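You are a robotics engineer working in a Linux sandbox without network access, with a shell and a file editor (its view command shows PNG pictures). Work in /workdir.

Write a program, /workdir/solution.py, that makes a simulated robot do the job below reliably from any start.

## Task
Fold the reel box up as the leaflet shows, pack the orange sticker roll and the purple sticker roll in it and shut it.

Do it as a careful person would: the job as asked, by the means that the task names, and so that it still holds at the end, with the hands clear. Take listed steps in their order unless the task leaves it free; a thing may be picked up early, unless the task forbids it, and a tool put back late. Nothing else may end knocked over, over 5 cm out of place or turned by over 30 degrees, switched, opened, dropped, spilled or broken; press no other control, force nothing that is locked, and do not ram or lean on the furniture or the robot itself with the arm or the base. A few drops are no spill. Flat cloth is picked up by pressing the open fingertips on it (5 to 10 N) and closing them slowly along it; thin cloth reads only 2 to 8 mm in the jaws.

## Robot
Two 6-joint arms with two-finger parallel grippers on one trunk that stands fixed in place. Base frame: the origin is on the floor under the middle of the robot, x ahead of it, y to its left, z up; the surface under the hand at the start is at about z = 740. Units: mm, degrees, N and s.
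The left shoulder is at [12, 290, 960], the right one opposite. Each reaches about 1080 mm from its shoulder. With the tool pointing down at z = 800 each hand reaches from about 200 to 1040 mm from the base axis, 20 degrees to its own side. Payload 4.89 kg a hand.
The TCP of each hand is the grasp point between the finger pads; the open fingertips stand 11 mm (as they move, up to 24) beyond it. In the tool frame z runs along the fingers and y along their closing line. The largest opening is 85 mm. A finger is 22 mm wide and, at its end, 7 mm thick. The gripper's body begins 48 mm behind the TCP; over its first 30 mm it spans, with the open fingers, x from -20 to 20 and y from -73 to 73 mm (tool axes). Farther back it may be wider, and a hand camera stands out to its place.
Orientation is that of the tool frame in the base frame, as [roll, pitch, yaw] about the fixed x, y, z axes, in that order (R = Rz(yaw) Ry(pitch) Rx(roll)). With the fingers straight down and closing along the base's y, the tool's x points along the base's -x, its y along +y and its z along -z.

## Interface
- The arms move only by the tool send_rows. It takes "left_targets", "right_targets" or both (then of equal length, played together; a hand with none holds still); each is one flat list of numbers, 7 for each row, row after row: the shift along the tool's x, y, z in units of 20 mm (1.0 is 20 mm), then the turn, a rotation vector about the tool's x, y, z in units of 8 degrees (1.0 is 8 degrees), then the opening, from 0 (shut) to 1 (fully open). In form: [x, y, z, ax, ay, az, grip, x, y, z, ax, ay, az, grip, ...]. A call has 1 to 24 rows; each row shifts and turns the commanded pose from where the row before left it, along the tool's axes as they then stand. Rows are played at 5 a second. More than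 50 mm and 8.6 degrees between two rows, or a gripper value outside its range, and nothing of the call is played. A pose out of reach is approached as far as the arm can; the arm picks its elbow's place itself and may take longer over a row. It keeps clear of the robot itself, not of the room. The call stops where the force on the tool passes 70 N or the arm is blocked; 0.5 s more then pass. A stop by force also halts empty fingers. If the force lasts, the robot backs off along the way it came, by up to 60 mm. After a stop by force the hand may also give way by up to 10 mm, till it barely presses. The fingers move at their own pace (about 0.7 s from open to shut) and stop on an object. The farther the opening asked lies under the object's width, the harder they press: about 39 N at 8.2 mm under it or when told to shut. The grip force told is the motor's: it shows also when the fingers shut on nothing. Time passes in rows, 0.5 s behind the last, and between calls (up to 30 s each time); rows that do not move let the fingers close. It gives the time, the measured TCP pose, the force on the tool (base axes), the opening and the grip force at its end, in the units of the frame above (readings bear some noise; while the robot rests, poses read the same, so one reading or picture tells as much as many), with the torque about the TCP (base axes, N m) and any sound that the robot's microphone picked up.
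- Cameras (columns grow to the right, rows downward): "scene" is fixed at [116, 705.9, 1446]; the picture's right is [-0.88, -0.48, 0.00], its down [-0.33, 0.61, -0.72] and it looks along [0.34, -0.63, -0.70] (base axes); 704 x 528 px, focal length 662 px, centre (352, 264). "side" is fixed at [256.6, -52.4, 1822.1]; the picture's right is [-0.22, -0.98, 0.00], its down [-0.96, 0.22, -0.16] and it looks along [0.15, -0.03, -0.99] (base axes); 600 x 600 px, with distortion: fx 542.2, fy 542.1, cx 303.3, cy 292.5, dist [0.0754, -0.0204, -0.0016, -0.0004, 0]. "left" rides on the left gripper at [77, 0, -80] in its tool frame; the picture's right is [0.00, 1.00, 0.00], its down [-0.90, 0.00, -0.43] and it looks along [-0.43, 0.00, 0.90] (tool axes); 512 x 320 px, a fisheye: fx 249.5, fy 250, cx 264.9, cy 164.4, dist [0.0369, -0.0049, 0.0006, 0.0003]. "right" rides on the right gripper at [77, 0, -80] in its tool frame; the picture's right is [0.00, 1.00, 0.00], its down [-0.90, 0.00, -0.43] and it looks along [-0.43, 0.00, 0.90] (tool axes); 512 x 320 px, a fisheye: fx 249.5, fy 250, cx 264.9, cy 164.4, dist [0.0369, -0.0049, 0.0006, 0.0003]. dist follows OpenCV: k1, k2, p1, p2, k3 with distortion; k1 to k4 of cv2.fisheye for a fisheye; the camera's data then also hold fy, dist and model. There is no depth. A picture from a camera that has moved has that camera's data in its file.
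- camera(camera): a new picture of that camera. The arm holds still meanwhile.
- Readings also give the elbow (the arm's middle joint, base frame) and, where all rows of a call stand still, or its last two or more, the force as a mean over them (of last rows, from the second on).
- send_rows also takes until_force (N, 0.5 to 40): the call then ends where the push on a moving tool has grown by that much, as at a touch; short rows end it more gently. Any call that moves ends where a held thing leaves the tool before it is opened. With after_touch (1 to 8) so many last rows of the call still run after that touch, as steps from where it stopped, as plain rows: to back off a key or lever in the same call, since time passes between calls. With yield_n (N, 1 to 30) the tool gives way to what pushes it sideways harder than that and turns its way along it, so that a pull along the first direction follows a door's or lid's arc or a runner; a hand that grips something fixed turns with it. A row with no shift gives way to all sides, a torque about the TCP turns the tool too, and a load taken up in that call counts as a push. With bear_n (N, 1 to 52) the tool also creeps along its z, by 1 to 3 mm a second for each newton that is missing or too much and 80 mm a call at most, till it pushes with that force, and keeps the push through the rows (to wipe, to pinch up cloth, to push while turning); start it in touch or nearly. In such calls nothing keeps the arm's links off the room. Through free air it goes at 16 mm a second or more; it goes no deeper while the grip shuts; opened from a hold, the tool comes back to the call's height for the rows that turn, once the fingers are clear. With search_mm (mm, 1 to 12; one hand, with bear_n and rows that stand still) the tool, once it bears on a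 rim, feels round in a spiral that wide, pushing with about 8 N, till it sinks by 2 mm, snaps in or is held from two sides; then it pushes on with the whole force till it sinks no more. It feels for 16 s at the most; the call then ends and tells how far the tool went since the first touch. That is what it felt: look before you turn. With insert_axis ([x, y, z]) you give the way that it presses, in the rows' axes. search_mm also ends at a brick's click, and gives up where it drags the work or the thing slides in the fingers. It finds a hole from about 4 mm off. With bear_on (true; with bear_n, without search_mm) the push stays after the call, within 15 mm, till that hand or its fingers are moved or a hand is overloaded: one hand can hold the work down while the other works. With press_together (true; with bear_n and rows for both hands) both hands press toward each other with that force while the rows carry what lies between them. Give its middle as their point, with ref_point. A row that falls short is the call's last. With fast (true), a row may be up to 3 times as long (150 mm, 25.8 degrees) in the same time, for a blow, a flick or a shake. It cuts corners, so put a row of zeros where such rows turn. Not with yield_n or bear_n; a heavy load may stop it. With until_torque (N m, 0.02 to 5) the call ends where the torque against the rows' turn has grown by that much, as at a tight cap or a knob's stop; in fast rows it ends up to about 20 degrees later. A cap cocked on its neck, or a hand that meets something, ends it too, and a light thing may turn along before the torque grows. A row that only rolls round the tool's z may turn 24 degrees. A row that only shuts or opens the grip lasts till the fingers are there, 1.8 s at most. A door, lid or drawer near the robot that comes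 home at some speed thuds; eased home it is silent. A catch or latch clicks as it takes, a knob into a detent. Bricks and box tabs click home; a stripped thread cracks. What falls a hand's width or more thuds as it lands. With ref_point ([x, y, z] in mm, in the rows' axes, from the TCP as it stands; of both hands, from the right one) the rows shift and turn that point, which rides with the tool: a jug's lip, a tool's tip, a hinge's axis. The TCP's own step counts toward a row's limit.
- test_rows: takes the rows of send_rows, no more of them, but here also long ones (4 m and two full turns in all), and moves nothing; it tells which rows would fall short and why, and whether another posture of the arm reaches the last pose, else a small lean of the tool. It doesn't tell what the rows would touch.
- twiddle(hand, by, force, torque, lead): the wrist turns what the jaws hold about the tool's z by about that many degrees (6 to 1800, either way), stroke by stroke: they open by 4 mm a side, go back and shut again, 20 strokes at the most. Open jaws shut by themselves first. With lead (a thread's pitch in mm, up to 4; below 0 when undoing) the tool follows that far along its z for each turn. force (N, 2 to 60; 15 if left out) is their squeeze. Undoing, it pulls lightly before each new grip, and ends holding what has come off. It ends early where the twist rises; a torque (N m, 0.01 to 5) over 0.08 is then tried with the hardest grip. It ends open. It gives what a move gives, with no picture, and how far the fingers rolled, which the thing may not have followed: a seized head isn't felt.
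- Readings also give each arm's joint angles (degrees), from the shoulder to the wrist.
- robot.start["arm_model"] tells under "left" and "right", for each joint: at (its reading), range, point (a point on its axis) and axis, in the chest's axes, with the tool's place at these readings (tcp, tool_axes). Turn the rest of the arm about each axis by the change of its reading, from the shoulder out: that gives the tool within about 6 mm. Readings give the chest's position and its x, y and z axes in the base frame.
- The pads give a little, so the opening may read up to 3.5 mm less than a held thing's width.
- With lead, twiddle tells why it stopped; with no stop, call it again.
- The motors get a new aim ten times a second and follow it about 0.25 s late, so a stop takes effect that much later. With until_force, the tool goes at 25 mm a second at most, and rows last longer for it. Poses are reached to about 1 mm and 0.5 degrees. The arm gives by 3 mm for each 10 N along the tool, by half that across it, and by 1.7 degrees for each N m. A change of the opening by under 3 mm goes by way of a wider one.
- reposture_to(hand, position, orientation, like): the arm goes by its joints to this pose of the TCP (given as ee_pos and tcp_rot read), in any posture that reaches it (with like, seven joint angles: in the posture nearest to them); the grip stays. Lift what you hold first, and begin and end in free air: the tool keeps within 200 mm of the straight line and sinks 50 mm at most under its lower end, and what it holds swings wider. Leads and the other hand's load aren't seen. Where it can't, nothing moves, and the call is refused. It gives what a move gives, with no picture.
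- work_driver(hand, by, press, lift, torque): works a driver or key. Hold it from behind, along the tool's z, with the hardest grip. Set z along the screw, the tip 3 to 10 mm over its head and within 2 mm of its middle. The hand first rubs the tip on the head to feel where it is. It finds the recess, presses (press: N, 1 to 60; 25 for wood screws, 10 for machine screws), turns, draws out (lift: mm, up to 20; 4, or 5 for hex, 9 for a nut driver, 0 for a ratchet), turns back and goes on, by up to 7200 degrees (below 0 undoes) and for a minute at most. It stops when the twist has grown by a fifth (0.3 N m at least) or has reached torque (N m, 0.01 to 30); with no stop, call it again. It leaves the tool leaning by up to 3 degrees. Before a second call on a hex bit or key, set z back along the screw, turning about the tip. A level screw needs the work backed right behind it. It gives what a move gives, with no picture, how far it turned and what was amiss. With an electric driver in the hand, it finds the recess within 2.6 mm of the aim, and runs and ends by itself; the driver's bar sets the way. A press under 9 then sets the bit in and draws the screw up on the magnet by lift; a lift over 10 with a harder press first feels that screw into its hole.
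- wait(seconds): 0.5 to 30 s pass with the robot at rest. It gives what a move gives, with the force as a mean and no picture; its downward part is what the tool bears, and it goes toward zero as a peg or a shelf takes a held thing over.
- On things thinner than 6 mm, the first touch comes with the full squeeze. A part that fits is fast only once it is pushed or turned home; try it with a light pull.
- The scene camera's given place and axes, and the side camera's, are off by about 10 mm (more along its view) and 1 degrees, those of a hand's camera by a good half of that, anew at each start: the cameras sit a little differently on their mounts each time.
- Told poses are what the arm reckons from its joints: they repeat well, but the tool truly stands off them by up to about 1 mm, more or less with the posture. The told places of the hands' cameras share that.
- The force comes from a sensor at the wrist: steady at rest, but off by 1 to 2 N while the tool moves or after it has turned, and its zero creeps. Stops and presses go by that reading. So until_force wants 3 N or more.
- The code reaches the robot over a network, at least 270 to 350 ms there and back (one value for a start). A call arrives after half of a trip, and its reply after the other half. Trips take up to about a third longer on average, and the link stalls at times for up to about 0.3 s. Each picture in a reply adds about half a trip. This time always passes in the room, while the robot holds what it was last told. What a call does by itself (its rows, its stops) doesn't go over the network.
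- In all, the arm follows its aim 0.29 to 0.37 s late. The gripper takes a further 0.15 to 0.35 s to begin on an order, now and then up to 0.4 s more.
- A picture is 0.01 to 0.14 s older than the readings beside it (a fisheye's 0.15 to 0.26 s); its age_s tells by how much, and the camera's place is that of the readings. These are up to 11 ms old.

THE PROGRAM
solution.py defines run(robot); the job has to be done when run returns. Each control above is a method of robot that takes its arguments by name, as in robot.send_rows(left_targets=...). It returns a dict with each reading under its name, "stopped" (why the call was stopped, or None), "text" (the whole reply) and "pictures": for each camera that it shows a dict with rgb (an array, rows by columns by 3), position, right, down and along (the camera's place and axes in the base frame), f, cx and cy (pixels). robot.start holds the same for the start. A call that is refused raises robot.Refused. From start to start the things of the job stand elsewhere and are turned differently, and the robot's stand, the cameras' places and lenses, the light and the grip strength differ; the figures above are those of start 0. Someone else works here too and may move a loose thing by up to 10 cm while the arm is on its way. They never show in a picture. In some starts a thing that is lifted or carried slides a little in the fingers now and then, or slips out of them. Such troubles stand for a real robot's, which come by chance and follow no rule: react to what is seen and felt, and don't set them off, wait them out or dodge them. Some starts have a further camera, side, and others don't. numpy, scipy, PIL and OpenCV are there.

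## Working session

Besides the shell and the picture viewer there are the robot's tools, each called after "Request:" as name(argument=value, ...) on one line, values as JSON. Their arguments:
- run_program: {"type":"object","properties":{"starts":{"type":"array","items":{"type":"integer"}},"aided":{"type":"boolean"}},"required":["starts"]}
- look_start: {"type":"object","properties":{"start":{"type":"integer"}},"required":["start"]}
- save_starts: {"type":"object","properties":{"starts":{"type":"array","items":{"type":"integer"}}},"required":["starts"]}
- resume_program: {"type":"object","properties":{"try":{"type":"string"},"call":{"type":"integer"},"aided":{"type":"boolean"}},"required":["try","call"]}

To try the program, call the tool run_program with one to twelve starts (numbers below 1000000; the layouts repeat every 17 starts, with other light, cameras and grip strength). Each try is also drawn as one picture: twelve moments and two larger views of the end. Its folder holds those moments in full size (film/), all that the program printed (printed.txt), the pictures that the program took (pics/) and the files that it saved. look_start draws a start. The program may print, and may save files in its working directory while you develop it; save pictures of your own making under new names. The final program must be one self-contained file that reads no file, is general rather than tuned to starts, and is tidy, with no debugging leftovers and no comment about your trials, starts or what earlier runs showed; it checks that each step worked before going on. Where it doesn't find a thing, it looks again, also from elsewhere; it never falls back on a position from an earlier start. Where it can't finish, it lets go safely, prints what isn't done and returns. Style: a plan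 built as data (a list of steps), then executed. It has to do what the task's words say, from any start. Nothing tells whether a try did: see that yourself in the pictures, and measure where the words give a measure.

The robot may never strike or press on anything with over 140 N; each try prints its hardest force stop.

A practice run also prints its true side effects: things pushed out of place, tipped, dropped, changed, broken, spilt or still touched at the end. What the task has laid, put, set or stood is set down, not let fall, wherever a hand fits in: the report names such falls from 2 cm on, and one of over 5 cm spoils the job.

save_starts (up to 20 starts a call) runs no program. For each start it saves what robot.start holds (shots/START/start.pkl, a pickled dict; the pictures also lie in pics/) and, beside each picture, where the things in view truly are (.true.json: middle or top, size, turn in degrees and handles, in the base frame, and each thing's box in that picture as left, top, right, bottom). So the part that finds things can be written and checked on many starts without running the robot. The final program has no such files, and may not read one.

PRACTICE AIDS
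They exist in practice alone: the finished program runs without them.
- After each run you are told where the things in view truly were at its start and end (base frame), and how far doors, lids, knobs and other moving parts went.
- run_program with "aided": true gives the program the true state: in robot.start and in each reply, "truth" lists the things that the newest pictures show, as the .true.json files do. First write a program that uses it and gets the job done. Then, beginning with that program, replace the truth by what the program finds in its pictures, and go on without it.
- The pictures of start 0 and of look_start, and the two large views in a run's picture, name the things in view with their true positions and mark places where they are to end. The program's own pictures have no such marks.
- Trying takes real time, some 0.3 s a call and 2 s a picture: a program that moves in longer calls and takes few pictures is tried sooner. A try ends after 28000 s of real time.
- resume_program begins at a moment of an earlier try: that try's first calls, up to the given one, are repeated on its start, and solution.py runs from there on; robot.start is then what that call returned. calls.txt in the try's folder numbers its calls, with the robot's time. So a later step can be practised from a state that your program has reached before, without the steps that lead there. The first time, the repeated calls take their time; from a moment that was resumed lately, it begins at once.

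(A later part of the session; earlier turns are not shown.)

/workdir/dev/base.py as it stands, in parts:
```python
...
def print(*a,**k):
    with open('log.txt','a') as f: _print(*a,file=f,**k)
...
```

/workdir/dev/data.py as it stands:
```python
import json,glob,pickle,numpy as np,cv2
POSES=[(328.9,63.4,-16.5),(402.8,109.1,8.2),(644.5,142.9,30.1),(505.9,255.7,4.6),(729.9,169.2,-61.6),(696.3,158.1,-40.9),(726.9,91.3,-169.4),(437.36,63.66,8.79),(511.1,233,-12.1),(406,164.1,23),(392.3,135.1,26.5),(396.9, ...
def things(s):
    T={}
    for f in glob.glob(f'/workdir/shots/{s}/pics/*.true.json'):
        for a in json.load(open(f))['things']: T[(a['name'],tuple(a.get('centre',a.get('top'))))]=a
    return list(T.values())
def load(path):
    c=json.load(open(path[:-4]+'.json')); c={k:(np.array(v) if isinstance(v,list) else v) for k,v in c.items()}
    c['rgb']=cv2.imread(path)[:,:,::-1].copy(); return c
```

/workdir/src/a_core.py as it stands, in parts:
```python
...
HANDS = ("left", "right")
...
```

View /tmp/all.png

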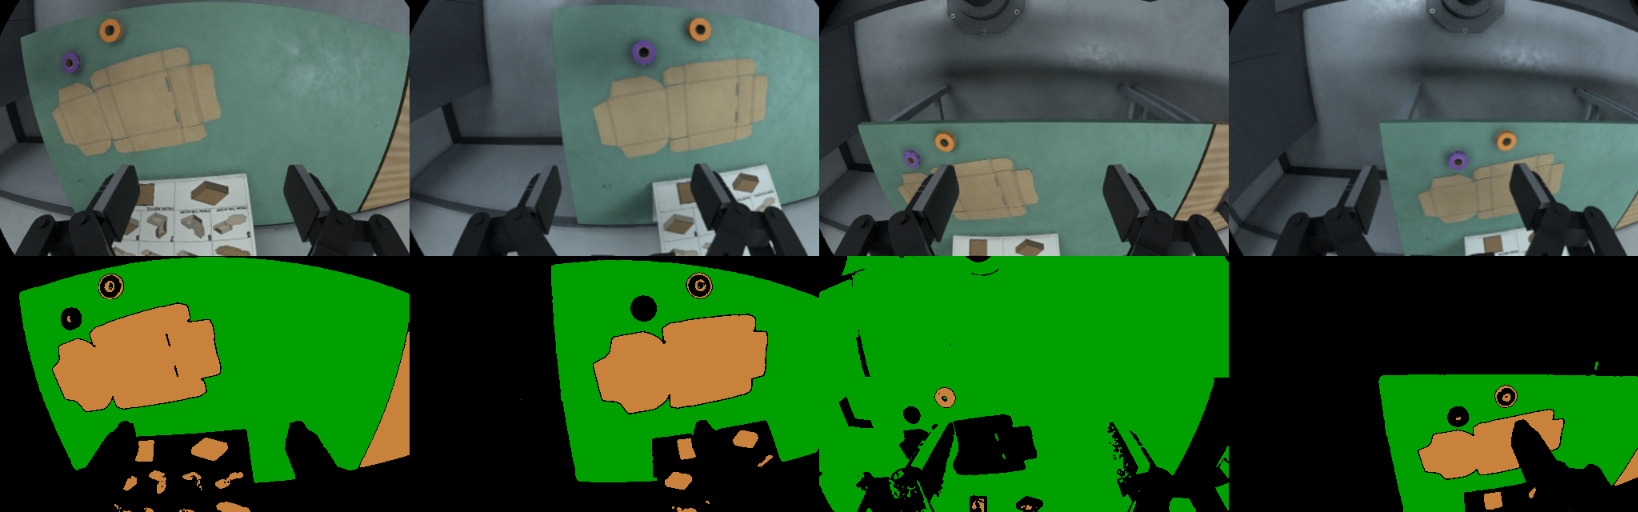

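```bash
cd /workdir; cat > /tmp/t6.py <<'E'
exec(open('/tmp/t4.py').read().split("if __name__")[0])
np.set_printoptions(precision=2)
def tint_of(rgb):
    rgb = cv2.GaussianBlur(rgb.astype(np.float32), (0, 0), 0.8) + 4
    tint = np.log(rgb[..., ::2] / rgb[..., 1:2]); lit = rgb.max(axis=2) > 38
    t=tint[::4,::4][lit[::4,::4]]; g=t.sum(1)
    m=np.median(t[g<np.percentile(g,8)],axis=0)
    for _ in range(3): near=np.linalg.norm(t-m,axis=1)<.08; m=np.median(t[near],axis=0)
    return m,near.mean()
for d in ('031_start11','032_start0','032_start6','032_start4','028_start7','012_start7'):
    for h in HANDS:
        print(d,h,*[f'{m[0]:.2f},{m[1]:.2f}({n:.1f})' for m,n in (tint_of(load(f)['rgb']) for f in sorted(glob.glob(f'/workdir/runs/{d}/pics/*{h}.png')))])
print(*[f'{m[0]:.2f},{m[1]:.2f}({n:.1f})' for m,n in (tint_of(load(f)['rgb']) for f in sorted(glob.glob(f'/workdir/shots/1[01]?/pics/*[tf]t.png')+glob.glob(f'/workdir/shots/1[01]?/pics/*right.png')))])
E
python3 /tmp/t6.py
```

```text
031_start11 left -0.17,-0.13(0.3) -0.18,-0.13(0.3) -0.18,-0.14(0.4) -0.18,-0.14(0.5) -0.19,-0.14(0.2) -0.18,-0.14(0.4) -0.17,-0.13(0.3)
031_start11 right -0.15,-0.17(0.5) -0.15,-0.18(0.4) -0.15,-0.18(0.4) -0.14,-0.17(0.5) -0.15,-0.18(0.2) -0.14,-0.17(0.4) -0.14,-0.17(0.3)
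032_start0 left -0.19,-0.20(0.5) -0.16,-0.18(0.3) -0.17,-0.19(0.4) -0.18,-0.20(0.4) -0.19,-0.21(0.3) -0.18,-0.20(0.4) -0.16,-0.18(0.3)
032_start0 right -0.18,-0.18(0.4) -0.19,-0.19(0.4) -0.19,-0.19(0.4) -0.19,-0.18(0.5) -0.20,-0.19(0.3) -0.18,-0.18(0.4) -0.17,-0.17(0.3)
032_start6 left -0.30,-0.09(0.7) -0.30,-0.09(0.5) -0.31,-0.10(0.3) -0.30,-0.09(0.4) -0.30,-0.10(0.3) -0.30,-0.09(0.4) -0.30,-0.09(0.4)
032_start6 right -0.34,-0.07(0.3) -0.33,-0.06(0.3) -0.34,-0.07(0.2) -0.33,-0.06(0.4) -0.34,-0.07(0.2) -0.33,-0.06(0.4) -0.33,-0.06(0.3)
032_start4 left -0.22,-0.15(0.3) -0.22,-0.15(0.3) -0.23,-0.15(0.2)
032_start4 right -0.22,-0.16(0.5) -0.21,-0.16(0.4) -0.20,-0.15(0.3)
028_start7 left
028_start7 right -0.21,-0.12(0.7) -0.21,-0.12(0.4) -0.21,-0.12(0.5) -0.21,-0.12(0.4)
012_start7 left -0.20,-0.11(0.5) -0.22,-0.12(0.3) -0.21,-0.12(0.2) -0.21,-0.12(0.2) -0.21,-0.12(0.2)
012_start7 right -0.22,-0.13(0.5) -0.22,-0.13(0.4) -0.24,-0.13(0.3) -0.23,-0.13(0.4) -0.22,-0.12(0.8) -0.22,-0.13(0.6) -0.22,-0.13(0.3) -0.22,-0.13(0.3) -0.23,-0.13(0.5)
-0.22,-0.17(0.5) -0.22,-0.15(0.5) -0.16,-0.14(0.3) -0.09,-0.22(0.4) -0.22,-0.11(0.4) -0.29,-0.10(0.5) -0.17,-0.16(0.5) -0.16,-0.20(0.5) -0.24,-0.11(0.4) -0.24,-0.13(0.4) -0.21,-0.14(0.5) -0.27,-0.13(0.5) -0.24,-0.14(0.3) -0.23,-0.13(0.5) -0.25,-0.09(0.3) -0.23,-0.10(0.4) -0.22,-0.12(0.7) -0.24,-0.16(0.3) -0.16,-0.17(0.6) -0.24,-0.14(0.5) -0.22,-0.10(0.5) -0.20,-0.14(0.5) -0.15,-0.22(0.5) -0.18,-0.21(0.4) -0.17,-0.18(0.5) -0.19,-0.19(0.4) -0.19,-0.15(0.4) -0.26,-0.15(0.5) -0.22,-0.14(0.4) -0.25,-0.10(0.3) -0.23,-0.09(0.6) -0.27,-0.08(0.5) -0.22,-0.03(0.3) -0.29,-0.08(0.5) -0.26,-0.12(0.4) -0.25,-0.14(0.5) -0.22,-0.10(0.3) -0.22,-0.12(0.4) -0.23,-0.13(0.5) -0.18,-0.17(0.5)
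```

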